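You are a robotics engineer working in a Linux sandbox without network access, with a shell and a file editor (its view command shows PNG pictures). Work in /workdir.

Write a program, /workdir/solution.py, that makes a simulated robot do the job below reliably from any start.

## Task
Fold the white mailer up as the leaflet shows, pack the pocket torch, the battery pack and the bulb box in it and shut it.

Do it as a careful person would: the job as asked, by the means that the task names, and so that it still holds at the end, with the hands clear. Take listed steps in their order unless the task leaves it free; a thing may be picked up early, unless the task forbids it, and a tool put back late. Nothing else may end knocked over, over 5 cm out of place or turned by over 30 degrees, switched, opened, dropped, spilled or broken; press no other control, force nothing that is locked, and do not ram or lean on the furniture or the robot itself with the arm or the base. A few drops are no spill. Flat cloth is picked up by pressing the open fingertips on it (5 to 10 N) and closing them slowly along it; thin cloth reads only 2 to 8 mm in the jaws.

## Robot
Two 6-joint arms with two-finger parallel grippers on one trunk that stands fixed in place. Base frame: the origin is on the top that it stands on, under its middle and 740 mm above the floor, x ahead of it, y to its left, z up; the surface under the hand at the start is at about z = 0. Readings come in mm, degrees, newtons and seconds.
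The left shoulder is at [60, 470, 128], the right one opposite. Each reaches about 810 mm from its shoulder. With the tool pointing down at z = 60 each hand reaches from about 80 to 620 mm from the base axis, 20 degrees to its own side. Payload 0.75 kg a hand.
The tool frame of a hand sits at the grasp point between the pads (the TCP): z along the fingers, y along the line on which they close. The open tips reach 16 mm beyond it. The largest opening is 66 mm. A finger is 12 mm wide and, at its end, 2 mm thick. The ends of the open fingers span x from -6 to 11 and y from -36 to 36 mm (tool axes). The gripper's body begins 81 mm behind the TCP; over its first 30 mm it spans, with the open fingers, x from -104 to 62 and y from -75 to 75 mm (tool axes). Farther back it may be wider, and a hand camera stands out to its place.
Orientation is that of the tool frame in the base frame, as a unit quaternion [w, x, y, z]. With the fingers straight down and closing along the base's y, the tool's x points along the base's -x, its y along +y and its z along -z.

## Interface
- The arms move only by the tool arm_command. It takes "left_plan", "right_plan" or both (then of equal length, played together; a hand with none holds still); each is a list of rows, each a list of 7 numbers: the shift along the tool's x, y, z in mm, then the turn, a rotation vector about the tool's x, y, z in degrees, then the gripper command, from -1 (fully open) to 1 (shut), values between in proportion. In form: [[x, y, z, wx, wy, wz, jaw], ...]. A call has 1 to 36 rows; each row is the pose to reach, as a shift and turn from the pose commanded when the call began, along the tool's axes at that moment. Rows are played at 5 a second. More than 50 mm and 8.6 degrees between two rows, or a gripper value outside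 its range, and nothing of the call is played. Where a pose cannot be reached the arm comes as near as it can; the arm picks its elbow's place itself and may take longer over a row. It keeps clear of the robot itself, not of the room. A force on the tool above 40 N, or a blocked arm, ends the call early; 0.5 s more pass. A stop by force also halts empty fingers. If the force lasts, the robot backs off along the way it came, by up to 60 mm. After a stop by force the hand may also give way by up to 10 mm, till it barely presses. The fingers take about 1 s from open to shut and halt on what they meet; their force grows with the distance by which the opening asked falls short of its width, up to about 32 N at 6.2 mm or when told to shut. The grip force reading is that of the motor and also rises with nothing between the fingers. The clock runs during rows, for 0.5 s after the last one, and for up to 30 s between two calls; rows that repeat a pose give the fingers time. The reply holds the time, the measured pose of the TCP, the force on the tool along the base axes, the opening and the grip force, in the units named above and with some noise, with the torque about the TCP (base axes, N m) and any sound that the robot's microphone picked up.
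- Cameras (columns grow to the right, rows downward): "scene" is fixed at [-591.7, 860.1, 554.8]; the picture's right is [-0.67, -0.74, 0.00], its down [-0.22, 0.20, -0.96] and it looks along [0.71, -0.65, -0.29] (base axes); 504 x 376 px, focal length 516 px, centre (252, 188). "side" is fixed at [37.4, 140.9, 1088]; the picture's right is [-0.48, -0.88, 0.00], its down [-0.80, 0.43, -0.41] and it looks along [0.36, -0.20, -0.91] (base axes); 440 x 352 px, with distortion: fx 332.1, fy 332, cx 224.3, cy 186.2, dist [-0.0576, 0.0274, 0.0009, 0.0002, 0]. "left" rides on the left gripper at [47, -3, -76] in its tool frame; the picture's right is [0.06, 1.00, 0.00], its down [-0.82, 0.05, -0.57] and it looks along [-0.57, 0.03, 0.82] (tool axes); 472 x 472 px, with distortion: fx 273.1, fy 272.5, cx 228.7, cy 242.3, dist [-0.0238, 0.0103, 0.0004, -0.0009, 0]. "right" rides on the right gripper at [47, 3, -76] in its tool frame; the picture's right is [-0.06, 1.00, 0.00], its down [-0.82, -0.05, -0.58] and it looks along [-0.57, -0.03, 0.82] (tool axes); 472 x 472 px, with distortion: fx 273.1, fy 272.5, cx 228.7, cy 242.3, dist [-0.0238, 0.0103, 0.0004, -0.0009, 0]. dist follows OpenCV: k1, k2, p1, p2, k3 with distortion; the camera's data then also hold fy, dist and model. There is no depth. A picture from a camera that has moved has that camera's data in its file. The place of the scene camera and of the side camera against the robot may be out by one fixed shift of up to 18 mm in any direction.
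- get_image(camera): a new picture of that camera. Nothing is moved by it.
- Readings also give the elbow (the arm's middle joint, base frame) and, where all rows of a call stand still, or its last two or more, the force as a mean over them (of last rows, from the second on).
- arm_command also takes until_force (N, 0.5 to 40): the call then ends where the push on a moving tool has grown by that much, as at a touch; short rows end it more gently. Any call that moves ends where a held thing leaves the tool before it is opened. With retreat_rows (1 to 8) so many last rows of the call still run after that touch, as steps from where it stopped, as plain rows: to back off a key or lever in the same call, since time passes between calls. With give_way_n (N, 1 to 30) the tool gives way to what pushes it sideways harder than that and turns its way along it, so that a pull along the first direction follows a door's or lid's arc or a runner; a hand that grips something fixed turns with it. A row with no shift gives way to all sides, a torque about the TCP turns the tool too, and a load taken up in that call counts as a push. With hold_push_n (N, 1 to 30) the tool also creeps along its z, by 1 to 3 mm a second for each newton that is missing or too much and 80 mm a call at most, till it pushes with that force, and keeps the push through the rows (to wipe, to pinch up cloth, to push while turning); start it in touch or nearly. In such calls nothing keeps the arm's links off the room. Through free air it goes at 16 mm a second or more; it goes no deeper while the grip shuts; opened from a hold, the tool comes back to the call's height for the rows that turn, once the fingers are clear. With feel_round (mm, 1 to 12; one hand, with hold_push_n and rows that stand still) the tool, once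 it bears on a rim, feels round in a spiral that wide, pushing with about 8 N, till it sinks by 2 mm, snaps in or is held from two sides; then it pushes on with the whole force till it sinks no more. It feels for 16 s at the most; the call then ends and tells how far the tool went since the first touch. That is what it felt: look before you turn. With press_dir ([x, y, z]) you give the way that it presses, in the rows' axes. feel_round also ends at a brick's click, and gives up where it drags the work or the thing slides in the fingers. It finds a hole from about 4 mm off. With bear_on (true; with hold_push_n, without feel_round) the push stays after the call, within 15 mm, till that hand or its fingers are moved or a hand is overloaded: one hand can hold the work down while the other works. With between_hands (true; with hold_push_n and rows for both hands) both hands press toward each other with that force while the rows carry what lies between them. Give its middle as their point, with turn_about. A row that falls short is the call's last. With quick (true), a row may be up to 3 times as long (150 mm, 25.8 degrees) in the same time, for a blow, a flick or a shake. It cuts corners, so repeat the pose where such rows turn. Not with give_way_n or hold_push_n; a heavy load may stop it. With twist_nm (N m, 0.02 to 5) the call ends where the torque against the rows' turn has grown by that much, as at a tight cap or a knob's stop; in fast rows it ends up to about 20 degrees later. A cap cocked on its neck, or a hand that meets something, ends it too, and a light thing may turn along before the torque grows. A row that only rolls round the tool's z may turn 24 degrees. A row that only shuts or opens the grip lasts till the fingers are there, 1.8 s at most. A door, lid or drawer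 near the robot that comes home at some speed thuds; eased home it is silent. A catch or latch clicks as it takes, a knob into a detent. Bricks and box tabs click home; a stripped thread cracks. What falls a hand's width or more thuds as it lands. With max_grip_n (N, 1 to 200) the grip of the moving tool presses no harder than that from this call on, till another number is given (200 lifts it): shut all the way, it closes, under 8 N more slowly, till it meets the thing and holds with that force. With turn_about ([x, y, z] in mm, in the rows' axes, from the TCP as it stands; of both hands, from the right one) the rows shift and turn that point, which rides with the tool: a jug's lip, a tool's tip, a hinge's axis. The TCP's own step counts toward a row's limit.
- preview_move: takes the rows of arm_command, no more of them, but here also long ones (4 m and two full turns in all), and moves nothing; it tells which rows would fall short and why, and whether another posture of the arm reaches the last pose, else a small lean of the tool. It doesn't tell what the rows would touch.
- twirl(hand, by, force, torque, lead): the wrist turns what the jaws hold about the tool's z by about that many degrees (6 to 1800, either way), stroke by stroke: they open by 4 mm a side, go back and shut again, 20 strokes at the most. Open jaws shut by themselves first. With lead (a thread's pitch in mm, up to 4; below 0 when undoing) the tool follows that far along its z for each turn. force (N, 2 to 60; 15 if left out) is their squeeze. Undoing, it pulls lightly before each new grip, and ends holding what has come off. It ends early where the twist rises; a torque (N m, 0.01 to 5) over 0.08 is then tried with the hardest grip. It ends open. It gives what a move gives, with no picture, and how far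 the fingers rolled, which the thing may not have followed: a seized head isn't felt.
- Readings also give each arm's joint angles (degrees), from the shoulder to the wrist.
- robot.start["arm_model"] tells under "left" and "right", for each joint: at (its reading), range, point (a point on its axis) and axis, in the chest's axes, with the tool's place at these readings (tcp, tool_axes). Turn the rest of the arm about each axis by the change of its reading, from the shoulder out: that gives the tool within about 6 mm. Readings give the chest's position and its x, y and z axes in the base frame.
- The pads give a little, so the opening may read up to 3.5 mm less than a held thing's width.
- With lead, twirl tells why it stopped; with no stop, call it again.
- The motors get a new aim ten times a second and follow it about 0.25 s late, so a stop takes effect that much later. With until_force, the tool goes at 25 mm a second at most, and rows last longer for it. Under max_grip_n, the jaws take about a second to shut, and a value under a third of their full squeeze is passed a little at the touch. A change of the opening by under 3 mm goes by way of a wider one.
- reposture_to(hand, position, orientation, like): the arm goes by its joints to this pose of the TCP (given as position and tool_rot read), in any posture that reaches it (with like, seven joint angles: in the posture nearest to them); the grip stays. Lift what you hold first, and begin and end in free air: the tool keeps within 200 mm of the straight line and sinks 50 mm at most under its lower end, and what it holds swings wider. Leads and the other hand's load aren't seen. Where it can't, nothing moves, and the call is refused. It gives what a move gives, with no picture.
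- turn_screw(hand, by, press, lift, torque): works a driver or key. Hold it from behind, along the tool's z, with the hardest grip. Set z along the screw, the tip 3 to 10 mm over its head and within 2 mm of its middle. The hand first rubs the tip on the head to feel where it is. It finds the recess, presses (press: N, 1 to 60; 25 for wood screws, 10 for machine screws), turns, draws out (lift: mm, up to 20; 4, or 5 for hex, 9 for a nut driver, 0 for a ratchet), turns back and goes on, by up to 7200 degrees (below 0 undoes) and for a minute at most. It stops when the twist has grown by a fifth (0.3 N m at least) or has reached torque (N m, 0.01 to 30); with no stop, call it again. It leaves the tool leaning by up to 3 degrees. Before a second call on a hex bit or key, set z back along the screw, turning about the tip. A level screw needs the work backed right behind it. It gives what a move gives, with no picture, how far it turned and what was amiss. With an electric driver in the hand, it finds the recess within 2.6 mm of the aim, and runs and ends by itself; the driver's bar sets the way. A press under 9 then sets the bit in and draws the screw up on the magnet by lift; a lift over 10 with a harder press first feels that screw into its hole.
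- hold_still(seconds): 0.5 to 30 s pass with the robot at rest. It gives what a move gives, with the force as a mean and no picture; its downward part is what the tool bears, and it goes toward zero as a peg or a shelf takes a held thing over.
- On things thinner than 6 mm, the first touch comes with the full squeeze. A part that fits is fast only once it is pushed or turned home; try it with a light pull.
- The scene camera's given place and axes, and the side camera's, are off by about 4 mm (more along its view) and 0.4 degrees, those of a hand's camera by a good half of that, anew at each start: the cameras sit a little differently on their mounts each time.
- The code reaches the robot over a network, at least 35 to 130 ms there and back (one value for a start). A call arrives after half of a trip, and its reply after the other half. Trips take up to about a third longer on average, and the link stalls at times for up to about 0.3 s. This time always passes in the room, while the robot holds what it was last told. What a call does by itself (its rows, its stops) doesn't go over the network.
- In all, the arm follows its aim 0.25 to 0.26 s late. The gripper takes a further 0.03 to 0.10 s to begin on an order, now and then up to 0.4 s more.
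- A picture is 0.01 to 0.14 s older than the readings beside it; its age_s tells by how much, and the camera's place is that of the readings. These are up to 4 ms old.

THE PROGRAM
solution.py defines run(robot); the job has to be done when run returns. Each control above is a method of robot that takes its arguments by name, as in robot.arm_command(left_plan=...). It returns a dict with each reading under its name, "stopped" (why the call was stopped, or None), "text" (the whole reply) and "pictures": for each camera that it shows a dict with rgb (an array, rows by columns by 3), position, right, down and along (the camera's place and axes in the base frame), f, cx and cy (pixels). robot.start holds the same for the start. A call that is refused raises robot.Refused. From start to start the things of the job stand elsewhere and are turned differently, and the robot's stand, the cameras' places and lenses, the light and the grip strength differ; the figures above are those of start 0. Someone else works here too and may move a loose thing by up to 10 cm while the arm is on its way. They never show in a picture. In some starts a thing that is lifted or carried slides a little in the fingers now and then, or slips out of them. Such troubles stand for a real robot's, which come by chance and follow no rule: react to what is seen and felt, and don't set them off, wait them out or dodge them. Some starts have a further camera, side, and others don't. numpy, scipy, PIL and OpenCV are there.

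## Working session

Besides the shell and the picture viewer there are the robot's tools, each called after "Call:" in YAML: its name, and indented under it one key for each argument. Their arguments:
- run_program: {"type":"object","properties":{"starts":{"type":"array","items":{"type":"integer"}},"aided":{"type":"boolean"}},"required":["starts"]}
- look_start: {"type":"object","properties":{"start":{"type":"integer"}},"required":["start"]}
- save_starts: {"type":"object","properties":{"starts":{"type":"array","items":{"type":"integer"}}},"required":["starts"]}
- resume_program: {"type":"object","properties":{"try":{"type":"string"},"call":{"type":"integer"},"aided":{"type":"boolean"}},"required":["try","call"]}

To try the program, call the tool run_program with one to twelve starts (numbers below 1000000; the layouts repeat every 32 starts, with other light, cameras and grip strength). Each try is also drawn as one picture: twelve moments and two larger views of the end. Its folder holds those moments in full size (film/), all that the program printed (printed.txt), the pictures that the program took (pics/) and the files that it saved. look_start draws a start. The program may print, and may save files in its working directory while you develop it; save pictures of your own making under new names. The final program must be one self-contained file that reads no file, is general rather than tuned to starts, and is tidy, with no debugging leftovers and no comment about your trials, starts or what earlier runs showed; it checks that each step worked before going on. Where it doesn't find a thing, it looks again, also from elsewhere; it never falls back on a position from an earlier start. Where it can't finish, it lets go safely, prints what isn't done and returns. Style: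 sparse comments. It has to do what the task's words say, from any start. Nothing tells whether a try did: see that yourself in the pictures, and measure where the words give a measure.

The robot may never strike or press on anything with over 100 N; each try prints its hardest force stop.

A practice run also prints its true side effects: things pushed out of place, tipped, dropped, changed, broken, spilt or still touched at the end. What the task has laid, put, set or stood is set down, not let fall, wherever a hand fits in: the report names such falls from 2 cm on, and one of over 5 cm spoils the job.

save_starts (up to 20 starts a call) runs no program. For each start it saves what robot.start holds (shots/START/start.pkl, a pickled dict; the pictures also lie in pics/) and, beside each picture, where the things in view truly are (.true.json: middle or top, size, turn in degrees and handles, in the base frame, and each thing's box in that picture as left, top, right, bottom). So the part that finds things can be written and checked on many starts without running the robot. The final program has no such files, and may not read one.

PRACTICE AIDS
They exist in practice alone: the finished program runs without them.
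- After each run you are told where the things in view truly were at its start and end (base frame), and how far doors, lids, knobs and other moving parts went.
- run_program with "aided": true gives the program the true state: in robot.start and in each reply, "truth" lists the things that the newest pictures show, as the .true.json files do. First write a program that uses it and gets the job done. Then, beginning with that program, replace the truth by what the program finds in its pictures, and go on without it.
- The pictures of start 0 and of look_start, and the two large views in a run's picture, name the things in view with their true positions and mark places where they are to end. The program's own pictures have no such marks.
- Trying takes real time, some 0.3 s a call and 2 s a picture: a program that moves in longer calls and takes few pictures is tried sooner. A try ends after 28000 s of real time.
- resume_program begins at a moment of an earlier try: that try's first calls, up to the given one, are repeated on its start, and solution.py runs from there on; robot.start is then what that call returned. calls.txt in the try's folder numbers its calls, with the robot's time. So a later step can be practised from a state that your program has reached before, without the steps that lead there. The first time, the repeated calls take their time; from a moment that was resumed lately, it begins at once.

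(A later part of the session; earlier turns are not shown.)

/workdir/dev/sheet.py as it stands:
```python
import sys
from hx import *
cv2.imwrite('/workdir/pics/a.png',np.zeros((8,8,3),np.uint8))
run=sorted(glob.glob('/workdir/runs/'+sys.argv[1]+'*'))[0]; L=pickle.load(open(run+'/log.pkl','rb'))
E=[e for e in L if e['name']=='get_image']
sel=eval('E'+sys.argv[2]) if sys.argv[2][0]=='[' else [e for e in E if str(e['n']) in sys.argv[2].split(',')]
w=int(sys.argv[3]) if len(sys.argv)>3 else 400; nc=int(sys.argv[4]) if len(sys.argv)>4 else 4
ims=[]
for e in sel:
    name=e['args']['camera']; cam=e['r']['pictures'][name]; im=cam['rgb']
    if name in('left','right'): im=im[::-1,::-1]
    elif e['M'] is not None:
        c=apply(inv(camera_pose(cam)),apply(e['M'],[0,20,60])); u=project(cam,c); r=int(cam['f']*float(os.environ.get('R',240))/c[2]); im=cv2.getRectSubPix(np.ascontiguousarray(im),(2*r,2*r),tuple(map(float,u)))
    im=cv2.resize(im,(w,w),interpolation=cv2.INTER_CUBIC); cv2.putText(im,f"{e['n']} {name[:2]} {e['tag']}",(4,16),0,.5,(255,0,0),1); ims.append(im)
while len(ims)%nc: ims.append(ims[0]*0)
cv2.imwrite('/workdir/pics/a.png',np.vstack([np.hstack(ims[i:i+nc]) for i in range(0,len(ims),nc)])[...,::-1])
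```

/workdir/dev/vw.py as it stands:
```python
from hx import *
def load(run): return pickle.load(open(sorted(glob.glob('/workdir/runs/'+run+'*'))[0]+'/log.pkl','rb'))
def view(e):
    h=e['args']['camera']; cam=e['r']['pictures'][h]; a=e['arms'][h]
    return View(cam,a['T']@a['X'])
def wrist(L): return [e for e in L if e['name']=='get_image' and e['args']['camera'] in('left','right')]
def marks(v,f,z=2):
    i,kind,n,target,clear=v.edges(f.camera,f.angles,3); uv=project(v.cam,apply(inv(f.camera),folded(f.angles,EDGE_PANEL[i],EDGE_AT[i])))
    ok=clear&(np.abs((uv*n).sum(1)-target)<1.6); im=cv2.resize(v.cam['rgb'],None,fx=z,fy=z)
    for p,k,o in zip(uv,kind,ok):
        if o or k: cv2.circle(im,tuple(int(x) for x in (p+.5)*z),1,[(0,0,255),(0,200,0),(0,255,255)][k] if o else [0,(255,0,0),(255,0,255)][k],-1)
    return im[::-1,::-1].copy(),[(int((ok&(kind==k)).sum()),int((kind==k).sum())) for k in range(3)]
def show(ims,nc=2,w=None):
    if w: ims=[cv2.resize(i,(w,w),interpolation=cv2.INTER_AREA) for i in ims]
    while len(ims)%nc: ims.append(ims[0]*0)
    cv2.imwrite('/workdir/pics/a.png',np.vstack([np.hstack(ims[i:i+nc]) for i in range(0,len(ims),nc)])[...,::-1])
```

Call:
run_program:
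  starts: [294,298,297,318,299]
  aided: true

```text
start 294: the program ran to its end; ended at 1087 s after 699 calls; force stops 0; side effects: none; picture: runs/072_start294/film.png
truly, at the start (base frame, mm): white mailer middle [283.0, -142.0, 2.0], turned -79.0 degrees; pocket torch middle [173.0, 201.0, 9.0], turned -17.0 degrees; white mailer inside top [287.0, -141.0, 3.0], turned -79.0 degrees; battery pack middle [424.0, -415.0, 8.0], turned 139.0 degrees; bulb box middle [294.0, -469.0, 8.0], turned 157.0 degrees; white mailer left outer wall middle [261.0, -24.0, 2.0], turned to -0.0 degrees (shut 90.0, open 0.0); white mailer left wall top middle [254.0, 10.0, 2.0], turned to 0.0 degrees (shut 90.0, open 0.0); white mailer left back ear middle [344.0, -20.0, 2.0], turned to 0.0 degrees (shut 90.0, open 0.0); white mailer left inner wall middle [248.0, 44.0, 2.0], turned to 0.0 degrees (shut 90.0, open 0.0); white mailer left front ear middle [182.0, -51.0, 2.0], turned to -0.0 degrees (shut 90.0, open 0.0); white mailer back wall middle [366.0, -126.0, 2.0], turned to -0.0 degrees (shut 90.0, open 0.0); white mailer left lid wing middle [428.0, -13.0, 2.0], turned to 0.0 degrees (shut 90.0, open 0.0); white mailer front wall middle [201.0, -158.0, 2.0], turned to 0.0 degrees (shut 90.0, open 0.0); white mailer lid middle [447.0, -111.0, 2.0], turned to -0.0 degrees (shut 90.0, open 0.0); white mailer right back ear middle [385.0, -233.0, 2.0], turned to 0.0 degrees (shut 90.0, open 0.0); white mailer right outer wall middle [306.0, -260.0, 2.0], turned to -0.0 degrees (shut 90.0, open 0.0)
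truly, at the end (base frame, mm): white mailer middle [286.0, 51.0, 2.0], turned 84.0 degrees; pocket torch middle [264.0, 61.0, 12.0], turned 84.0 degrees; white mailer inside top [282.0, 51.0, 3.0], turned 84.0 degrees; battery pack middle [308.0, 69.0, 11.0], turned 82.0 degrees; bulb box middle [301.0, 7.0, 11.0], turned 174.0 degrees; lens disc middle [408.0, 360.0, 9.0], turned -90.0 degrees; lens disc middle [408.0, 435.0, 9.0], turned -90.0 degrees; reflector cup middle [328.0, 285.0, 12.0], turned -90.0 degrees; lens disc middle [408.0, 285.0, 9.0], turned -90.0 degrees; lamp module middle [258.0, 285.0, 8.0], turned -90.0 degrees; alloy thumb nut middle [483.0, 380.0, 9.0], turned 90.0 degrees; driver block middle [503.0, 440.0, 13.0], turned -90.0 degrees; switch cap middle [488.0, 285.0, 8.0], turned -90.0 degrees; alloy thumb nut middle [533.0, 335.0, 9.0], turned 90.0 degrees; white mailer right wall top middle [294.0, 135.0, 65.0], turned to 80.6 degrees (shut 90.0, open 0.0); white mailer right outer wall middle [295.0, 139.0, 33.0], turned to 89.6 degrees (shut 90.0, open 0.0)
truly, parts that move: white mailer left outer wall turns from 90 (shut) to 0 (open) degrees: -0 at the start, -0.1 to 90.4 on the way, 89.6 at the end; white mailer left wall top turns from 90 (shut) to 0 (open) degrees: 0 at the start, -0.5 to 93 on the way, 81.4 at the end; white mailer left back ear turns from 90 (shut) to 0 (open) degrees: 0 at the start, -18.2 to 149 on the way, 89.5 at the end; white mailer left inner wall turns from 90 (shut) to 0 (open) degrees: 0 at the start, 0 to 100.5 on the way, 97.9 at the end; white mailer left front ear turns from 90 (shut) to 0 (open) degrees: -0 at the start, -27.9 to 157.9 on the way, 89.4 at the end; white mailer back wall turns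 from 90 (shut) to 0 (open) degrees: -0 at the start, -0.1 to 144.3 on the way, 91.2 at the end; white mailer left lid wing turns from 90 (shut) to 0 (open) degrees: 0 at the start, -0.8 to 163 on the way, 94.3 at the end; white mailer front wall turns from 90 (shut) to 0 (open) degrees: 0 at the start, 0 to 146.9 on the way, 86.6 at the end
The mailer is folded, packed and shut.

start 298: the program ran to its end; ended at 1123 s after 698 calls; force stops 0; side effects: none; picture: runs/072_start298/film.png
truly, at the start (base frame, mm): white mailer middle [280.0, -187.0, 2.0], turned -37.0 degrees; pocket torch middle [350.0, 129.0, 9.0], turned 81.0 degrees; white mailer inside top [283.0, -184.0, 3.0], turned -37.0 degrees; battery pack middle [420.0, -399.0, 8.0], turned 4.0 degrees; bulb box middle [429.0, -521.0, 8.0], turned -23.0 degrees; lens disc middle [408.0, 435.0, 9.0], turned -90.0 degrees; reflector cup middle [328.0, 435.0, 12.0], turned -90.0 degrees; driver block middle [503.0, 440.0, 13.0], turned -90.0 degrees; lens disc middle [408.0, 360.0, 9.0], turned -90.0 degrees; alloy thumb nut middle [483.0, 380.0, 9.0], turned 90.0 degrees; reflector cup middle [328.0, 360.0, 12.0], turned -90.0 degrees; white mailer right front ear middle [318.0, -318.0, 2.0], turned to -0.0 degrees (shut 90.0, open 0.0); lamp module middle [258.0, 435.0, 8.0], turned -90.0 degrees; lamp module middle [258.0, 360.0, 8.0], turned -90.0 degrees; white mailer right inner wall middle [432.0, -300.0, 2.0], turned to 0.0 degrees (shut 90.0, open 0.0); white mailer right wall top middle [404.0, -279.0, 2.0], turned to 0.0 degrees (shut 90.0, open 0.0)
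truly, at the end (base frame, mm): white mailer middle [313.0, 44.0, 2.0], turned 89.0 degrees; pocket torch middle [286.0, 58.0, 12.0], turned 89.0 degrees; white mailer inside top [309.0, 44.0, 3.0], turned 89.0 degrees; battery pack middle [330.0, 66.0, 11.0], turned 86.0 degrees; bulb box middle [320.0, 2.0, 11.0], turned 179.0 degrees; reflector cup middle [328.0, 360.0, 12.0], turned -90.0 degrees; reflector cup middle [328.0, 435.0, 12.0], turned -90.0 degrees; lens disc middle [408.0, 360.0, 9.0], turned -90.0 degrees; lamp module middle [258.0, 360.0, 8.0], turned -90.0 degrees; lens disc middle [408.0, 435.0, 9.0], turned -90.0 degrees; reflector cup middle [328.0, 285.0, 12.0], turned -90.0 degrees; lamp module middle [258.0, 435.0, 8.0], turned -90.0 degrees; lens disc middle [408.0, 285.0, 9.0], turned -90.0 degrees; lamp module middle [258.0, 285.0, 8.0], turned -90.0 degrees; alloy thumb nut middle [483.0, 380.0, 9.0], turned 90.0 degrees; driver block middle [503.0, 440.0, 13.0], turned -90.0 degrees
truly, parts that move: white mailer right front ear turns from 90 (shut) to 0 (open) degrees: -0 at the start, -27.8 to 154.1 on the way, 89.5 at the end; white mailer right inner wall turns from 90 (shut) to 0 (open) degrees: 0 at the start, 0 to 99 on the way, 97.2 at the end; white mailer right wall top turns from 90 (shut) to 0 (open) degrees: 0 at the start, -0.5 to 97.5 on the way, 82 at the end; white mailer front wall turns from 90 (shut) to 0 (open) degrees: 0 at the start, 0 to 146.4 on the way, 88.7 at the end; white mailer left front ear turns from 90 (shut) to 0 (open) degrees: -0 at the start, -27.8 to 155.6 on the way, 89.4 at the end; white mailer left outer wall turns from 90 (shut) to 0 (open) degrees: -0 at the start, -0.1 to 90.4 on the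 way, 89.6 at the end; white mailer back wall turns from 90 (shut) to 0 (open) degrees: -0 at the start, -0.1 to 144.6 on the way, 91.2 at the end; white mailer right outer wall turns from 90 (shut) to 0 (open) degrees: -0 at the start, -0.1 to 90.4 on the way, 89.6 at the end
The mailer is folded, packed and shut.

start 297: the program ran to its end; ended at 1153 s after 685 calls; force stops 0; side effects: none; picture: runs/072_start297/film.png
truly, at the start (base frame, mm): white mailer middle [174.0, -313.0, 2.0], turned -5.0 degrees; pocket torch middle [318.0, 93.0, 9.0], turned -18.0 degrees; white mailer inside top [175.0, -309.0, 3.0], turned -5.0 degrees; battery pack middle [334.0, -423.0, 8.0], turned -133.0 degrees; bulb box middle [426.0, -397.0, 8.0], turned 92.0 degrees; driver block middle [453.0, 440.0, 13.0], turned -90.0 degrees; lens disc middle [358.0, 435.0, 9.0], turned -90.0 degrees; white mailer right front ear middle [274.0, -405.0, 2.0], turned to -0.0 degrees (shut 90.0, open 0.0); alloy thumb nut middle [433.0, 380.0, 9.0], turned 90.0 degrees; lens disc middle [358.0, 360.0, 9.0], turned -90.0 degrees; reflector cup middle [278.0, 435.0, 12.0], turned -90.0 degrees; white mailer right outer wall middle [294.0, -324.0, 2.0], turned to -0.0 degrees (shut 90.0, open 0.0); white mailer right wall top middle [329.0, -327.0, 2.0], turned to 0.0 degrees (shut 90.0, open 0.0); white mailer front wall middle [167.0, -396.0, 2.0], turned to 0.0 degrees (shut 90.0, open 0.0); alloy thumb nut middle [483.0, 335.0, 9.0], turned 90.0 degrees; white mailer right inner wall middle [363.0, -331.0, 2.0], turned to 0.0 degrees (shut 90.0, open 0.0)
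truly, at the end (base frame, mm): white mailer middle [324.0, 47.0, 2.0], turned 89.0 degrees; pocket torch middle [295.0, 61.0, 12.0], turned -91.0 degrees; white mailer inside top [320.0, 47.0, 3.0], turned 89.0 degrees; battery pack middle [339.0, 72.0, 11.0], turned 87.0 degrees; bulb box middle [336.0, 6.0, 11.0], turned 179.0 degrees; lens disc middle [358.0, 360.0, 9.0], turned -90.0 degrees; lens disc middle [358.0, 435.0, 9.0], turned -90.0 degrees; reflector cup middle [278.0, 360.0, 12.0], turned -90.0 degrees; reflector cup middle [278.0, 435.0, 12.0], turned -90.0 degrees; alloy thumb nut middle [433.0, 380.0, 9.0], turned 90.0 degrees; lens disc middle [358.0, 285.0, 9.0], turned -90.0 degrees; reflector cup middle [278.0, 285.0, 12.0], turned -90.0 degrees; driver block middle [453.0, 440.0, 13.0], turned -90.0 degrees; switch cap middle [438.0, 285.0, 8.0], turned -90.0 degrees; lamp module middle [208.0, 360.0, 8.0], turned -90.0 degrees; alloy thumb nut middle [483.0, 335.0, 9.0], turned 90.0 degrees
truly, parts that move: white mailer right front ear turns from 90 (shut) to 0 (open) degrees: -0 at the start, -36.8 to 154.9 on the way, 89.5 at the end; white mailer right outer wall turns from 90 (shut) to 0 (open) degrees: -0 at the start, -0.1 to 90.4 on the way, 89.6 at the end; white mailer right wall top turns from 90 (shut) to 0 (open) degrees: 0 at the start, -0.3 to 96.4 on the way, 80.3 at the end; white mailer front wall turns from 90 (shut) to 0 (open) degrees: 0 at the start, 0 to 149.1 on the way, 89.1 at the end; white mailer right inner wall turns from 90 (shut) to 0 (open) degrees: 0 at the start, -0.1 to 109.1 on the way, 99 at the end; white mailer back wall turns from 90 (shut) to 0 (open) degrees: -0 at the start, -0.1 to 144 on the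 way, 91.2 at the end; white mailer lid turns from 90 (shut) to 0 (open) degrees: -0 at the start, -8.2 to 91.4 on the way, 87.3 at the end; white mailer left back ear turns from 90 (shut) to 0 (open) degrees: 0 at the start, -17.4 to 153 on the way, 89.5 at the end
The mailer is folded, packed and shut.

start 318: the program ran to its end; ended at 1127 s after 719 calls; force stops 0; side effects: none; picture: runs/072_start318/film.png
truly, at the start (base frame, mm): white mailer middle [230.0, -198.0, 2.0], turned -81.0 degrees; pocket torch middle [428.0, 126.0, 9.0], turned 65.0 degrees; white mailer inside top [234.0, -197.0, 3.0], turned -81.0 degrees; battery pack middle [427.0, -380.0, 8.0], turned -157.0 degrees; bulb box middle [498.0, -505.0, 8.0], turned -7.0 degrees; driver block middle [453.0, 440.0, 13.0], turned -90.0 degrees; lens disc middle [358.0, 435.0, 9.0], turned -90.0 degrees; alloy thumb nut middle [433.0, 380.0, 9.0], turned 90.0 degrees; lens disc middle [358.0, 360.0, 9.0], turned -90.0 degrees; white mailer right inner wall middle [260.0, -385.0, 2.0], turned to 0.0 degrees (shut 90.0, open 0.0); reflector cup middle [278.0, 435.0, 12.0], turned -90.0 degrees; white mailer right wall top middle [255.0, -351.0, 2.0], turned to 0.0 degrees (shut 90.0, open 0.0); white mailer right back ear middle [329.0, -291.0, 2.0], turned to 0.0 degrees (shut 90.0, open 0.0); white mailer right outer wall middle [249.0, -317.0, 2.0], turned to -0.0 degrees (shut 90.0, open 0.0); alloy thumb nut middle [483.0, 335.0, 9.0], turned 90.0 degrees; white mailer right lid wing middle [410.0, -270.0, 2.0], turned to 0.0 degrees (shut 90.0, open 0.0)
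truly, at the end (base frame, mm): white mailer middle [288.0, 49.0, 2.0], turned 83.0 degrees; pocket torch middle [265.0, 63.0, 12.0], turned 83.0 degrees; white mailer inside top [284.0, 49.0, 3.0], turned 83.0 degrees; battery pack middle [311.0, 72.0, 11.0], turned -95.0 degrees; bulb box middle [294.0, 10.0, 11.0], turned -7.0 degrees; lens disc middle [358.0, 360.0, 9.0], turned -90.0 degrees; lens disc middle [358.0, 435.0, 9.0], turned -90.0 degrees; alloy thumb nut middle [433.0, 380.0, 9.0], turned 90.0 degrees; reflector cup middle [278.0, 435.0, 12.0], turned -90.0 degrees; lens disc middle [358.0, 285.0, 9.0], turned -90.0 degrees; reflector cup middle [278.0, 285.0, 12.0], turned -90.0 degrees; driver block middle [453.0, 440.0, 13.0], turned -90.0 degrees; switch cap middle [438.0, 285.0, 8.0], turned -90.0 degrees; alloy thumb nut middle [483.0, 335.0, 9.0], turned 90.0 degrees; lamp module middle [208.0, 285.0, 8.0], turned -90.0 degrees; white mailer right wall top middle [298.0, 133.0, 65.0], turned to 80.9 degrees (shut 90.0, open 0.0)
truly, parts that move: white mailer right inner wall turns from 90 (shut) to 0 (open) degrees: 0 at the start, 0 to 100.6 on the way, 98.3 at the end; white mailer right wall top turns from 90 (shut) to 0 (open) degrees: 0 at the start, -0.7 to 97.9 on the way, 80.9 at the end; white mailer right back ear turns from 90 (shut) to 0 (open) degrees: 0 at the start, -21 to 149.3 on the way, 89.5 at the end; white mailer right outer wall turns from 90 (shut) to 0 (open) degrees: -0 at the start, -0.1 to 90.4 on the way, 89.6 at the end; white mailer right lid wing turns from 90 (shut) to 0 (open) degrees: 0 at the start, -0.8 to 166.7 on the way, 93.9 at the end; white mailer back wall turns from 90 (shut) to 0 (open) degrees: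 -0 at the start, -0 to 145.4 on the way, 91.2 at the end; white mailer front wall turns from 90 (shut) to 0 (open) degrees: 0 at the start, 0 to 147.8 on the way, 89.1 at the end; white mailer right front ear turns from 90 (shut) to 0 (open) degrees: -0 at the start, -31.4 to 152.3 on the way, 89.5 at the end
The mailer is folded, packed and shut.

start 299: the program ran to its end; ended at 1004 s after 585 calls; force stops 4, the hardest at 42 N; side effects: none; picture: runs/072_start299/film.png
truly, at the start (base frame, mm): white mailer middle [250.0, -264.0, 2.0], turned -43.0 degrees; pocket torch middle [264.0, 122.0, 9.0], turned -9.0 degrees; white mailer inside top [253.0, -261.0, 3.0], turned -43.0 degrees; battery pack middle [428.0, -514.0, 8.0], turned -76.0 degrees; bulb box middle [496.0, -287.0, 8.0], turned 134.0 degrees; lens disc middle [408.0, 435.0, 9.0], turned -90.0 degrees; reflector cup middle [328.0, 435.0, 12.0], turned -90.0 degrees; white mailer right outer wall middle [337.0, -346.0, 2.0], turned to -0.0 degrees (shut 90.0, open 0.0); driver block middle [503.0, 440.0, 13.0], turned -90.0 degrees; white mailer right front ear middle [272.0, -398.0, 2.0], turned to -0.0 degrees (shut 90.0, open 0.0); lens disc middle [408.0, 360.0, 9.0], turned -90.0 degrees; white mailer right wall top middle [363.0, -370.0, 2.0], turned to 0.0 degrees (shut 90.0, open 0.0); alloy thumb nut middle [483.0, 380.0, 9.0], turned 90.0 degrees; white mailer front wall middle [193.0, -325.0, 2.0], turned to 0.0 degrees (shut 90.0, open 0.0); reflector cup middle [328.0, 360.0, 12.0], turned -90.0 degrees; white mailer right inner wall middle [388.0, -393.0, 2.0], turned to 0.0 degrees (shut 90.0, open 0.0)
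truly, at the end (base frame, mm): white mailer middle [328.0, -58.0, 2.0], turned 91.0 degrees; pocket torch middle [390.0, 200.0, 9.0], turned -40.0 degrees; white mailer inside top [324.0, -58.0, 3.0], turned 91.0 degrees; battery pack middle [428.0, -514.0, 8.0], turned -76.0 degrees; bulb box middle [502.0, -355.0, 8.0], turned 105.0 degrees; reflector cup middle [328.0, 360.0, 12.0], turned -90.0 degrees; reflector cup middle [328.0, 435.0, 12.0], turned -90.0 degrees; lens disc middle [408.0, 360.0, 9.0], turned -90.0 degrees; lens disc middle [408.0, 435.0, 9.0], turned -90.0 degrees; lamp module middle [258.0, 360.0, 8.0], turned -90.0 degrees; reflector cup middle [328.0, 285.0, 12.0], turned -90.0 degrees; lamp module middle [258.0, 435.0, 8.0], turned -90.0 degrees; lens disc middle [408.0, 285.0, 9.0], turned -90.0 degrees; lamp module middle [258.0, 285.0, 8.0], turned -90.0 degrees; alloy thumb nut middle [483.0, 380.0, 9.0], turned 90.0 degrees; white mailer left wall top middle [331.0, -187.0, 54.0], turned to 24.1 degrees (shut 90.0, open 0.0)
truly, parts that move: white mailer right outer wall turns from 90 (shut) to 0 (open) degrees: -0 at the start, -0.5 to 0.7 on the way, 0.3 at the end; white mailer right front ear turns from 90 (shut) to 0 (open) degrees: -0 at the start, -43.3 to 144.1 on the way, 82.5 at the end; white mailer right wall top turns from 90 (shut) to 0 (open) degrees: 0 at the start, -0.5 to 0 on the way, -0.2 at the end; white mailer front wall turns from 90 (shut) to 0 (open) degrees: 0 at the start, 0 to 150.7 on the way, 89.6 at the end; white mailer right inner wall turns from 90 (shut) to 0 (open) degrees: 0 at the start, 0 to 0.6 on the way, 0.2 at the end; white mailer back wall turns from 90 (shut) to 0 (open) degrees: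 -0 at the start, -0 to 144.1 on the way, 85 at the end; white mailer left outer wall turns from 90 (shut) to 0 (open) degrees: -0 at the start, -0.1 to 90.4 on the way, 51.6 at the end; white mailer left back ear turns from 90 (shut) to 0 (open) degrees: 0 at the start, -17.6 to 153.4 on the way, 86.9 at the end
At the right wall: the tabs of a side wall do not click home
At the right wall: stopped in row 8 (right hand): the force on the tool passed its limit at 42 N (the readings are from after the stop); the commanded pose is now the measured one
At the right wall: stopped in row 8 (right hand): the force on the tool passed its limit at 40 N (the readings are from after the stop); the commanded pose is now the measured one
At the right wall: stopped in row 8 (right hand): the force on the tool passed its limit at 40 N (the readings are from after the stop); the commanded pose is now the measured one
At the right wall: stopped in row 2 (right hand): the force on the tool passed its limit at 40 N (the readings are from after the stop); the commanded pose is now the measured one
Not done: the right wall, the left wall, packing, the left wing, the tuck flap, the right wing, the lid, shutting
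```

```bash
cd /workdir/dev; cat sh.sh; W=170 sh sh.sh 072_start299 'STEP the right wall' 'zzz' | head -70
```

```text
#!/bin/bash
for r in /workdir/runs/$1*; do echo == $r; sed 's/np.[a-z]*64//g' $r/dbg.txt | sed -n "/${2:-.}/,\$p" | grep -v "${3:-zzz}" | cut -c1-${W:-150}; done
== /workdir/runs/072_start299
325 STEP the right wall: M(-2,4,-1) r(-102,17,157) e(0,-1,-1) F(-1,3,0) clock 526
328 look 238 0.89 0.00 0.03 front~89 back~81: M(-2,4,-1)
328 work [75  1] cost 3: M(-2,4,-1)
331 look 290 0.90 0.00 0.03 : M(-1,3,-1)
334 upright: back=86 M(-1,3,-1) r(-168,42,137) e(0,-1,0) F(1,1,-4)
338 look 318 0.89 0.00 0.00 front~90 back~86: M(-2,5,-1)
338 work 1 cost 27: M(-2,5,-1)
343 look 60 0.75 0.00 0.12 : M(-3,6,-1)
346 pinched 63.0: i-=2 M(-3,6,-1) r(-191,-15,2) e(-3,0,1) F(-7,7,13) g5.9
347 prising 62.7: i-=8 M(-3,6,-1) r(-190,-15,6) e(-3,0,1) F(-6,6,16) g5.2
348 prising 62.3: i-=19 M(-3,6,-1) r(-189,-15,12) e(-2,0,1) F(-7,7,20) g7.1
349 prising 60.8: fe-=88 i-=35 M(-3,6,0) r(-185,-16,21) e(-2,-1,3) F(-10,9,21) g10.0
349 prised 60.8: M(-3,6,0) r(-185,-16,21) e(-2,-1,3) F(-10,9,21) g10.0
352 look 71 0.72 0.00 0.00 inner-~12: fe-=85 i-=14 M(-4,5,0)
352 work [ 0 90  0] cost 8: M(-4,5,0)
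358 look 115 0.83 0.00 0.12 : M(-4,5,-1)
363 rim: be-=90 fe-=90 i-=27 o-=90 r-=90 M(-2,2,-1) r(-90,-22,36) e(1,-2,2) F(-1,-1,5)
364 rolled: i-=55 r-=97 M(-2,3,-1) r(-74,-22,20) e(1,-1,2) F(-3,3,2)
367 turn 24.0: i-=70 r-=92 M(-3,4,0) r(-78,-21,21) e(7,0,6) F(-4,6,8)
  369 !! stopped in row 5 (right hand): the held thing left the tool; the commanded pose is now the measured one
373 turn 23.8: i-=72 r-=90 M(-5,5,0) r(-80,-21,20) e(5,-1,5) F(-4,5,7)
377 turn 20.0: i-=88 r-=79 M(-5,5,0) r(-82,-21,20) e(3,-1,5) F(-5,5,6)
381 turn 18.4: i-=95 r-=75 M(-5,5,0) r(-83,-21,19) e(2,-1,4) F(-5,5,6)
385 turn 16.3: i-=101 r-=71 M(-5,5,0) r(-84,-22,17) e(1,-2,2) F(-5,4,5)
388 side done: i-=109 r-=70 M(-3,4,0) r(-85,-21,107) e(1,-1,2) F(0,0,-4)
389 TROUBLE the tabs of a side wall do not click home: M(-3,4,0) r(-85,-21,107) e(1,-1,2) F(0,0,-4)
393 STEP the right wall: M(-3,4,0) r(-84,-23,162) e(0,-2,-1) F(0,1,-5) clock 645
401 look 215 0.64 0.02 0.01 : M(1,-2,0)
401 work [30  1] cost 5: M(1,-2,0)
409 look 156 0.67 0.00 0.00 : M(-3,3,0)
411 seized 2.5: M(-3,5,-1) l(23,-51,51) e(-2,1,7) F(7,4,0)
413 look 105 0.69 0.04 0.01 front~90 back~85 outer-~51 rim-~53 inner-~33: M(-4,5,-1)
413 work [45 -1] cost 2: M(-4,5,-1)
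417 look 158 0.70 0.01 0.03 : M(-2,4,-1)
420 upright: be-=88 i-=62 o-=52 r-=54 M(-3,4,-1) r(-150,39,166) e(0,1,-2) F(1,1,-4)
423 look 192 0.87 0.00 0.00 front~91 back~86: M(-4,5,-1)
423 work [ 0 90  0] cost 10: M(-4,5,-1)
426 look 13 0.69 0.00 0.00 : M(-4,5,-1)
431 rim: be-=128 fe-=93 i-=74 o-=63 r-=44 M(-4,5,-1) r(-86,-20,43) e(5,0,8) F(-1,0,12)
  432 !! stopped in row 8 (right hand): the force on the tool passed its limit at 42 N (the readings are from after the stop); the commanded pose is now the measured one
433 TROUBLE stopped in row 8 (right hand): the force on the tool passed its limit at 42 N (the readings are from after the stop); the commanded pose is now the measured o
439 STEP the right wall: back=86 be-=88 i-=66 o-=52 r-=33 M(7,-8,-1) r(-98,-30,97) e(0,0,-1) F(0,0,-5) clock 729
446 look 273 0.63 0.01 0.05 : M(-6,5,-1)
446 work [30 -1] cost -4: M(-6,5,-1)
451 look 118 0.83 0.01 0.00 : M(-5,6,-1)
453 seized 2.8: M(-6,6,-1) l(22,-52,48) e(-2,1,4) F(3,1,1)
455 look 204 0.90 0.00 0.01 front~90 back~85 outer-~51 rim-~41 inner-~57: M(-2,5,-1)
455 work [75 -1] cost -0: M(-2,5,-1)
458 look 81 0.94 0.00 0.00 : back=84 M(-1,2,-2)
461 upright: M(-2,2,-2) r(-168,42,136) e(-1,0,-1) F(1,0,-3)
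464 look 188 0.84 0.00 0.00 front~90 back~86: M(-3,5,0)
464 work [ 0 90  0] cost 8: M(-3,5,0)
467 look 18 0.94 0.00 0.00 : M(-3,5,-1)
472 rim: back=88 be-=106 i-=78 o-=70 r-=40 M(-3,5,-1) r(-87,-20,41) e(4,0,6) F(1,0,10)
  473 !! stopped in row 8 (right hand): the force on the tool passed its limit at 40 N (the readings are from after the stop); the commanded pose is now the measured one
474 TROUBLE stopped in row 8 (right hand): the force on the tool passed its limit at 40 N (the readings are from after the stop); the commanded pose is now the measured o
480 STEP the right wall: back=86 be-=88 i-=67 o-=52 r-=32 M(9,-5,0) r(-93,-28,98) e(-2,1,-1) F(-1,0,-4) clock 808
488 look 352 0.76 0.00 0.02 : back=84 M(-2,-1,0)
488 work [30  1] cost 1: M(-2,-1,0)
496 look 173 0.72 0.00 0.01 : M(-2,5,0)
498 seized 2.6: M(-2,6,0) l(23,-53,45) e(-2,0,0) F(7,4,0)
500 look 211 0.82 0.00 0.00 front~90 back~85 outer-~50 rim-~59 inner-~39: M(-3,6,-1)
500 work [75  1] cost -3: M(-3,6,-1)
503 look 198 0.79 0.00 0.04 : M(0,5,0)
506 upright: M(-1,5,0) r(-168,39,138) e(0,-2,0) F(1,-4,-3)
510 look 216 0.85 0.00 0.00 front~90 back~85: M(-3,6,-1)
510 work [ 0 90  0] cost 13: M(-3,6,-1)
513 look 26 0.94 0.00 0.00 : M(-3,6,-1)
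518 rim: back=87 be-=106 i-=78 o-=69 r-=38 M(-4,6,-1) r(-86,-21,42) e(5,-1,7) F(1,-1,10)
```

```bash
cd /workdir; for s in 294 298 297 318; do echo == $s; grep -E "shut 1[4-7]|above|shut done" runs/072_start$s/dbg.txt | cut -c1-130; tail -n 1 runs/072_start$s/dbg.txt | cut -c1-150; done
```

```text
== 294
680 shut 14 w62.0: lid=80 tuck=97 M(2,-13,1) r(-1,-44,71) e(3,5,1) F(7,-1,2)
681 shut 15 w62.0: lid=85 tuck=94 M(3,-14,1) r(-1,-47,65) e(3,4,5) F(-9,5,2)
682 shut 16 w62.0: lid=88 tuck=91 M(3,-14,1) r(-2,-47,60) e(2,3,5) F(-9,6,1)
684 above -0.1: lid=91 tuck=88 M(2,-14,1) r(-2,-47,56) e(2,3,1) F(-6,4,5)
690 shut done: M(2,-14,1) l(334,-24,168) e(-1,0,-2) F(1,4,-2)
694 look 157 0.59 0.00 0.02 lid~93: M(3,2,1)
== 298
679 shut 14 w62.2: lid=82 tuck=97 M(-6,-2,1) r(-1,-44,72) e(2,4,5) F(7,-4,2)
680 shut 15 w62.2: lid=88 tuck=92 M(-5,-3,1) r(0,-45,64) e(3,3,7) F(-7,6,3)
681 shut 16 w62.0: lid=91 tuck=88 M(-5,-3,1) r(0,-45,59) e(3,3,7) F(-6,6,2)
683 above 1.1: M(-5,-3,1) r(0,-46,58) e(3,2,6) F(-4,5,8)
689 shut done: M(-5,-3,1) l(332,-20,172) e(0,0,2) F(-1,-2,-1)
693 look 209 0.76 0.00 0.01 lid~85: M(1,6,1)
== 297
667 shut 14 w62.2: lid=83 tuck=96 M(-4,-13,0) r(-2,-44,70) e(6,5,3) F(8,-5,2)
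668 shut 15 w62.5: lid=84 M(-4,-13,0) r(-3,-44,66) e(5,5,8) F(-5,7,5)
669 shut 16 w62.5: lid=91 tuck=89 M(-4,-13,0) r(-2,-44,60) e(5,4,6) F(-6,6,2)
671 above 2.1: M(-4,-13,0) r(-3,-45,59) e(5,4,5) F(-1,3,9)
676 shut done: lid=87 tuck=92 M(-5,-15,0) l(329,-22,173) e(0,1,3) F(0,3,-2)
680 look 185 0.79 0.00 0.00 lid~85: M(1,2,0)
== 318
700 shut 14 w62.2: lid=79 tuck=99 M(-2,-16,1) r(0,-44,72) e(5,5,4) F(12,-4,3)
701 shut 15 w62.2: lid=85 tuck=94 M(-2,-16,1) r(-2,-45,64) e(4,5,6) F(-8,6,2)
702 shut 16 w62.5: lid=88 tuck=92 M(-2,-16,1) r(-1,-45,60) e(4,5,7) F(-8,6,2)
704 above -0.1: lid=91 tuck=88 M(-2,-17,1) r(-1,-47,56) e(5,3,4) F(-2,2,8)
710 shut done: M(-2,-17,1) l(332,-20,173) e(0,0,3) F(-1,3,-3)
714 look 195 0.76 0.00 0.00 lid~85: M(1,-3,1)
```

```bash
cd /workdir; for r in runs/072_start2{94,98,97} runs/072_start318 runs/062_start*; do echo == $r; grep -E " (rim|rolled|turn [0-9.]*|side done):|click" $r/dbg.txt | sed 's/heard://; s/M(.*) [rl](/(/' | cut -c5-75 | awk '{printf "%s | ", $0} /side done/{print ""}' | sed 's/rim:[^|]*| //; s/ e(/e(/g; s/ F(/F(/g; s/!!  *[^|]*|/CLICK|/g' | cut -c1-330; done
```

```text
== runs/072_start294
rolled: i-=60 r-=93 (-74,-21,20)e(1,-1,2)F(-4,3,2) | 7 CLICK| turn 8.8: i-=100 r-=80 (-85,-21,20)e(0,-1,6)F(-7,5,7) | side done: fe-=90 (-87,-20,104)e(-1,0,-1)F(1,0,-4) | 
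rolled: i+=57 o+=89 r+=94 (74,-22,23)e(-1,-2,5)F(7,5,1) | 2 CLICK| turn 8.7: front=87 i+=100 o+=90 r+=80 (84,-22,23)e(-1,-2,8)F(12,5,5) | side done: (87,-20,101)e(2,0,-4)F(2,2,-3) | 
== runs/072_start298
rolled: i-=54 r-=97 (-71,-22,22)e(4,-2,3)F(-2,2,2) | turn 8.9: i-=111 r-=69 (-83,-22,22)e(2,-2,7)F(-7,6,9) | 7 CLICK| turn 8.9: i-=93 r-=88 (-83,-22,19)e(2,-2,4)F(-5,3,4) | side done: (-84,-20,106)e(1,0,1)F(1,0,-3) | 
rolled: i+=53 r+=98 (72,-21,25)e(-3,-1,7)F(7,4,2) | turn 20.5: i+=74 r+=89 (77,-20,28)e(-8,0,13)F(7,4,4) | 1 CLICK| turn 8.8: i+=99 r+=81 M(-1,6,0) t1 l(84,-20,19)e(-2,0,5)F(12,6,1) | side done: (87,-22,99)e(1,-2,-6)F(1,1,-3) | 
== runs/072_start297
rolled: i-=56 r-=98 (-74,-23,21)e(1,-3,3)F(-5,4,4) | turn 23.2: i-=72 r-=90 (-78,-22,22)e(7,-2,8)F(-1,3,6) | turn 9.1: i-=111 r-=70 (-86,-20,18)e(-1,0,4)F(-6,4,5) | 2 CLICK| turn 9.0: i-=100 r-=80 M(2,1,-1) t1 r(-85,-22,16)e(0,-2,2)F(-5,4,3) | side done: M(1,1,-1) t1 r(-85,-21,106)e(0,-1,1)F(0,0,-4) | 
rolled: i+=55 r+=96 (73,-21,22)e(-2,0,4)F(6,3,1) | turn 14.1: i+=103 r+=70 (81,-20,26)e(-4,0,12)F(17,8,8) | 3 CLICK| turn 8.8: i+=100 r+=80 M(1,3,0) t1 l(86,-22,19)e(0,-1,4)F(12,5,1) | side done: (86,-22,103)e(0,-1,-2)F(3,2,-2) | 
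== runs/072_start318
rolled: i-=56 r-=98 (-73,-19,20)e(3,1,1)F(-3,3,2) | turn 23.6: i-=69 r-=93 (-76,-18,21)e(8,3,7)F(-3,5,8) | turn 8.9: i-=110 r-=70 (-84,-20,19)e(2,0,5)F(-6,5,7) | 1 CLICK| turn 8.8: i-=98 r-=82 (-84,-20,17)e(2,0,2)F(-5,3,2) | side done: (-86,-19,104)e(0,1,-1)F(0,-1,-3) | 
rolled: i+=49 r+=97 (72,-22,25)e(-4,-1,6)F(3,2,2) | turn 21.8: i+=66 (78,-20,27)e(-7,0,13)F(7,5,5) | 4 CLICK| turn 9.1: i+=101 r+=80 (83,-20,21)e(-3,0,7)F(11,4,2) | side done: (85,-21,103)e(0,-1,-2)F(-1,0,-3) | 
== runs/062_start197
== runs/062_start205
rolled: i-=57 r-=97 (-73,-19,20)e(2,1,2)F(-4,4,2) | turn 9.1: i-=108 r-=72 (-83,-18,20)e(2,2,6)F(-7,5,11) | 3 CLICK| turn 9.2: i-=97 r-=84 M(3,3,1) t1 r(-84,-18,16)e(1,2,2)F(-6,4,4) | side done: M(3,3,1) t1 r(-85,-18,104)e(1,2,-1)F(1,0,-3) | 
rolled: i+=54 o+=89 r+=97 (74,-19,23)e(-1,1,4)F(6,3,2) | turn 8.8: i+=103 o+=90 r+=77 (84,-19,24)e(-1,1,9)F(12,7,6) | 5 CLICK| turn 8.7: i+=98 r+=83 M(0,2,0) t1 l(86,-20,18)e(1,0,3)F(12,4,1) | side done: (86,-20,101)e(1,0,-4)F(-1,0,-4) | 
== runs/062_start206
rolled: i-=57 r-=96 (-72,-20,19)e(3,0,1)F(-2,1,1) | 1 CLICK| turn 8.7: i-=99 r-=81 (-83,-20,18)e(2,1,4)F(-6,5,5) | side done: (-84,-20,105)e(1,0,0)F(1,1,-2) | 
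rolled: i+=56 r+=96 (74,-22,23)e(-1,-1,5)F(7,3,1) | turn 9.0: i+=112 r+=68 (84,-20,24)e(-2,0,9)F(11,5,6) | 9 CLICK| turn 8.7: i+=100 r+=81 M(2,2,0) t1 l(86,-21,17)e(1,-1,3)F(10,4,1) | side done: (85,-20,101)e(0,0,-4)F(6,3,-3) | 
== runs/062_start208
rolled: i-=56 r-=96 (-74,-21,21)e(2,-1,3)F(-2,3,2) | turn 23.3: i-=70 r-=92 (-78,-20,22)e(7,0,8)F(-3,5,8) | turn 18.1: i-=95 r-=75 (-81,-20,20)e(4,0,6)F(-5,6,11) | 1 CLICK| turn 9.0: i-=97 r-=83 (-85,-21,17)e(0,-1,2)F(-5,4,1) | side done: (-87,-20,104)e(-2,0,-1)F(1,1,-3) | 
rolled: i+=52 r+=98 (73,-21,23)e(-2,-1,5)F(4,0,2) | turn 22.3: i+=66 r+=96 (80,-20,26)e(-5,0,12)F(7,5,4) | turn 9.0: i+=108 r+=72 (85,-20,21)e(0,0,7)F(13,8,2) | 5 CLICK| turn 9.1: i+=97 r+=83 M(2,1,-1) t1 l(87,-20,17)e(1,0,2)F(13,5,2) | side done: (88,-21,102)e(2,-1,-3)F(7,4,-3) | 
== runs/062_start216
rolled: i-=57 r-=98 (-75,-22,21)e(0,-1,2)F(-3,3,2) | turn 8.9: i-=110 r-=70 (-85,-21,20)e(0,-1,6)F(-7,5,9) | 9 CLICK| turn 8.9: i-=93 r-=88 (-85,-22,17)e(0,-2,3)F(-6,4,2) | side done: (-86,-20,104)e(-1,0,-1)F(0,1,-4) | 
rolled: i+=54 r+=97 (74,-20,22)e(-2,0,4)F(8,3,2) | turn 9.0: i+=111 r+=69 (84,-20,24)e(-1,0,10)F(12,5,6) | 8 CLICK| turn 8.6: i+=95 r+=86 M(-3,-2,0) t1 l(86,-20,18)e(1,0,3)F(13,6,1) | side done: (87,-21,100)e(2,-1,-5)F(5,3,-3) | 
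== runs/062_start217
rolled: i-=56 r-=98 (-74,-23,22)e(1,-3,3)F(-3,1,3) | turn 23.4: i-=70 r-=92 (-78,-21,23)e(7,-1,8)F(-3,4,6) | turn 8.9: i-=110 r-=70 (-86,-22,21)e(0,-1,6)F(-8,6,9) | 9 CLICK| turn 8.8: i-=97 r-=83 (-85,-22,17)e(0,-2,3)F(-6,3,3) | side done: (-86,-21,106)e(0,-1,1)F(1,0,-3) | 
rolled: i+=49 r+=98 (73,-22,23)e(-2,-2,4)F(5,3,1) | turn 22.8: i+=70 r+=92 (79,-21,25)e(-6,0,10)F(7,4,5) | turn 8.9: i+=110 r+=70 (85,-20,20)e(0,0,6)F(11,4,3) | 4 CLICK| turn 8.8: i+=98 r+=82 M(-1,-1,0) t1 l(85,-21,17)e(0,-1,2)F(9,4,0) | side done: (85,-19,100)e(0,1,-5)F(-2,-1,-2) | 
== runs/062_start218
rolled: i-=58 r-=95 (-74,-22,20)e(2,-2,2)F(-3,3,1) | 5 CLICK| turn 8.8: i-=99 r-=81 (-84,-21,18)e(1,-1,4)F(-6,4,6) | side done: (-87,-21,103)e(-1,-1,-2)F(0,0,-3) | 
rolled: i+=56 o+=89 r+=94 (73,-21,24)e(-2,0,6)F(1,0,3) | 2 CLICK| turn 8.4: i+=99 o+=90 r+=82 (83,-21,24)e(-2,-1,9)F(10,4,3) | side done: (86,-21,102)e(1,-1,-3)F(-1,0,-4) | 
== runs/062_start219
rolled: i-=52 r-=98 (-73,-22,23)e(2,-2,5)F(-3,2,3) | turn 22.4: i-=73 r-=89 (-78,-21,23)e(7,-1,9)F(-3,3,7) | 4 CLICK| turn 8.8: i-=97 r-=84 (-85,-21,18)e(1,-1,3)F(-6,4,4) | side done: (-86,-20,106)e(-1,0,1)F(2,1,-3) | 
rolled: i+=52 r+=99 (73,-20,26)e(-2,0,7)F(6,3,3) | turn 21.6: i+=71 r+=91 (78,-19,26)e(-7,2,12)F(9,6,4) | 6 CLICK| turn 8.8: i+=99 r+=82 M(-3,-4,-1) t1 l(84,-19,19)e(-1,1,5)F(12,5,1) | side done: (86,-21,102)e(0,-1,-3)F(1,-1,-4) | 
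== runs/062_start220
rolled: i-=53 r-=98 (-73,-20,21)e(3,0,3)F(-2,3,3) | turn 23.3: i-=70 r-=92 (-77,-20,21)e(8,0,7)F(-5,5,8) | turn 9.1: i-=110 r-=70 (-85,-21,20)e(0,-1,6)F(-7,6,8) | 2 CLICK| turn 8.9: i-=92 r-=89 (-84,-21,17)e(1,0,2)F(-6,4,3) | side done: (-84,-21,104)e(1,-1,-1)F(0,0,-4) | 
rolled: i+=52 r+=97 (73,-23,24)e(-2,-3,6)F(1,-1,2) | turn 22.1: i+=70 r+=92 (79,-21,27)e(-5,-1,13)F(6,3,4) | 2 CLICK| turn 8.7: i+=99 r+=82 (86,-20,20)e(1,0,5)F(12,4,1) | side done: (86,-21,97)e(1,-1,-8)F(2,1,-2) | 
== runs/062_start221
rolled: i-=55 r-=98 (-74,-23,22)e(1,-3,3)F(-5,3,4) | turn 8.7: i-=110 r-=70 (-84,-22,22)e(1,-2,7)F(-8,5,11) | 4 CLICK| turn 8.6: i-=93 r-=88 (-84,-22,18)e(1,-2,3)F(-7,3,2) | side done: (-87,-21,106)e(-1,-1,1)F(0,0,-4) | 
rolled: i+=52 r+=98 (72,-23,26)e(-3,-3,7)F(6,3,2) | turn 20.6: i+=71 r+=91 (77,-22,28)e(-7,-2,14)F(7,3,5) | 6 CLICK| turn 8.6: i+=99 r+=81 M(-1,5,0) t1 l(84,-20,21)e(-1,0,7)F(10,5,1) | side done: (85,-22,102)e(0,-2,-3)F(-1,0,-3) | 
```

```bash
cd /workdir/dev; R=130 python3 sheet.py 072_start299 '358,389,401,413,433,455' 440 3; cat tsd.py; cat lg.py
```

```text
from vw import *
import sys
for run in sorted(glob.glob('/workdir/runs/0'+sys.argv[1]+'*')):
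    try: L=pickle.load(open(run+'/log.pkl','rb'))
    except: continue
    for k,e in enumerate(L[:-1]):
        if L[k+1]['tag']=='rim' and e['tag']!='rim':
            h='left' if e['arms']['left']['width']>50 else 'right'; m='+' if h=='left' else '-'
            P=tpose(e['r']); 
            if P is None: continue
            tip=apply(inv(P)@e['arms'][h]['T'],[4,0,16]); ta=e['ta']; nx=L[k+1]['ta']
            turns=[x for x in L[k:k+30] if 'click' in x['r'].get('text','')]
            print(run[-12:],h[0],'tip',np.round(tip*[np.sign(tip[0]),1,1]),'rim/inner',round(ta['rim'+m]),round(ta['inner'+m]),'->',round(nx['rim'+m]),round(nx['inner'+m]),'back',round(ta['back']),'click at',[x['n']-e['n'] for x in turns])
import sys
from vw import *
L=load(sys.argv[1])
for e in L:
    if int(sys.argv[2])<=e['n']<=int(sys.argv[3]) and 'left_position' in e['r']:
        I=inv(e['M']); o=f"{e['n']} {e['name'][:5]} {e['tag'][:12]}"
        for h in ('left','right'):
            if len(sys.argv)>4 and sys.argv[4]!=h[0]: continue
            a=e['arms'][h]; o+=f" | {h[0]}{S(apply(I@a['T'],[4,0,16]))} F{S(I[:3,:3]@e['r'][h+'_ft_force'])} w{a['width']:.0f}"
        P=tpose(e['r']); o+=f" M{S([*(I@P)[:2,3],yaw_of(I@P)])}" if P is not None else ''
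        print(o,e['r'].get('clock'))
```

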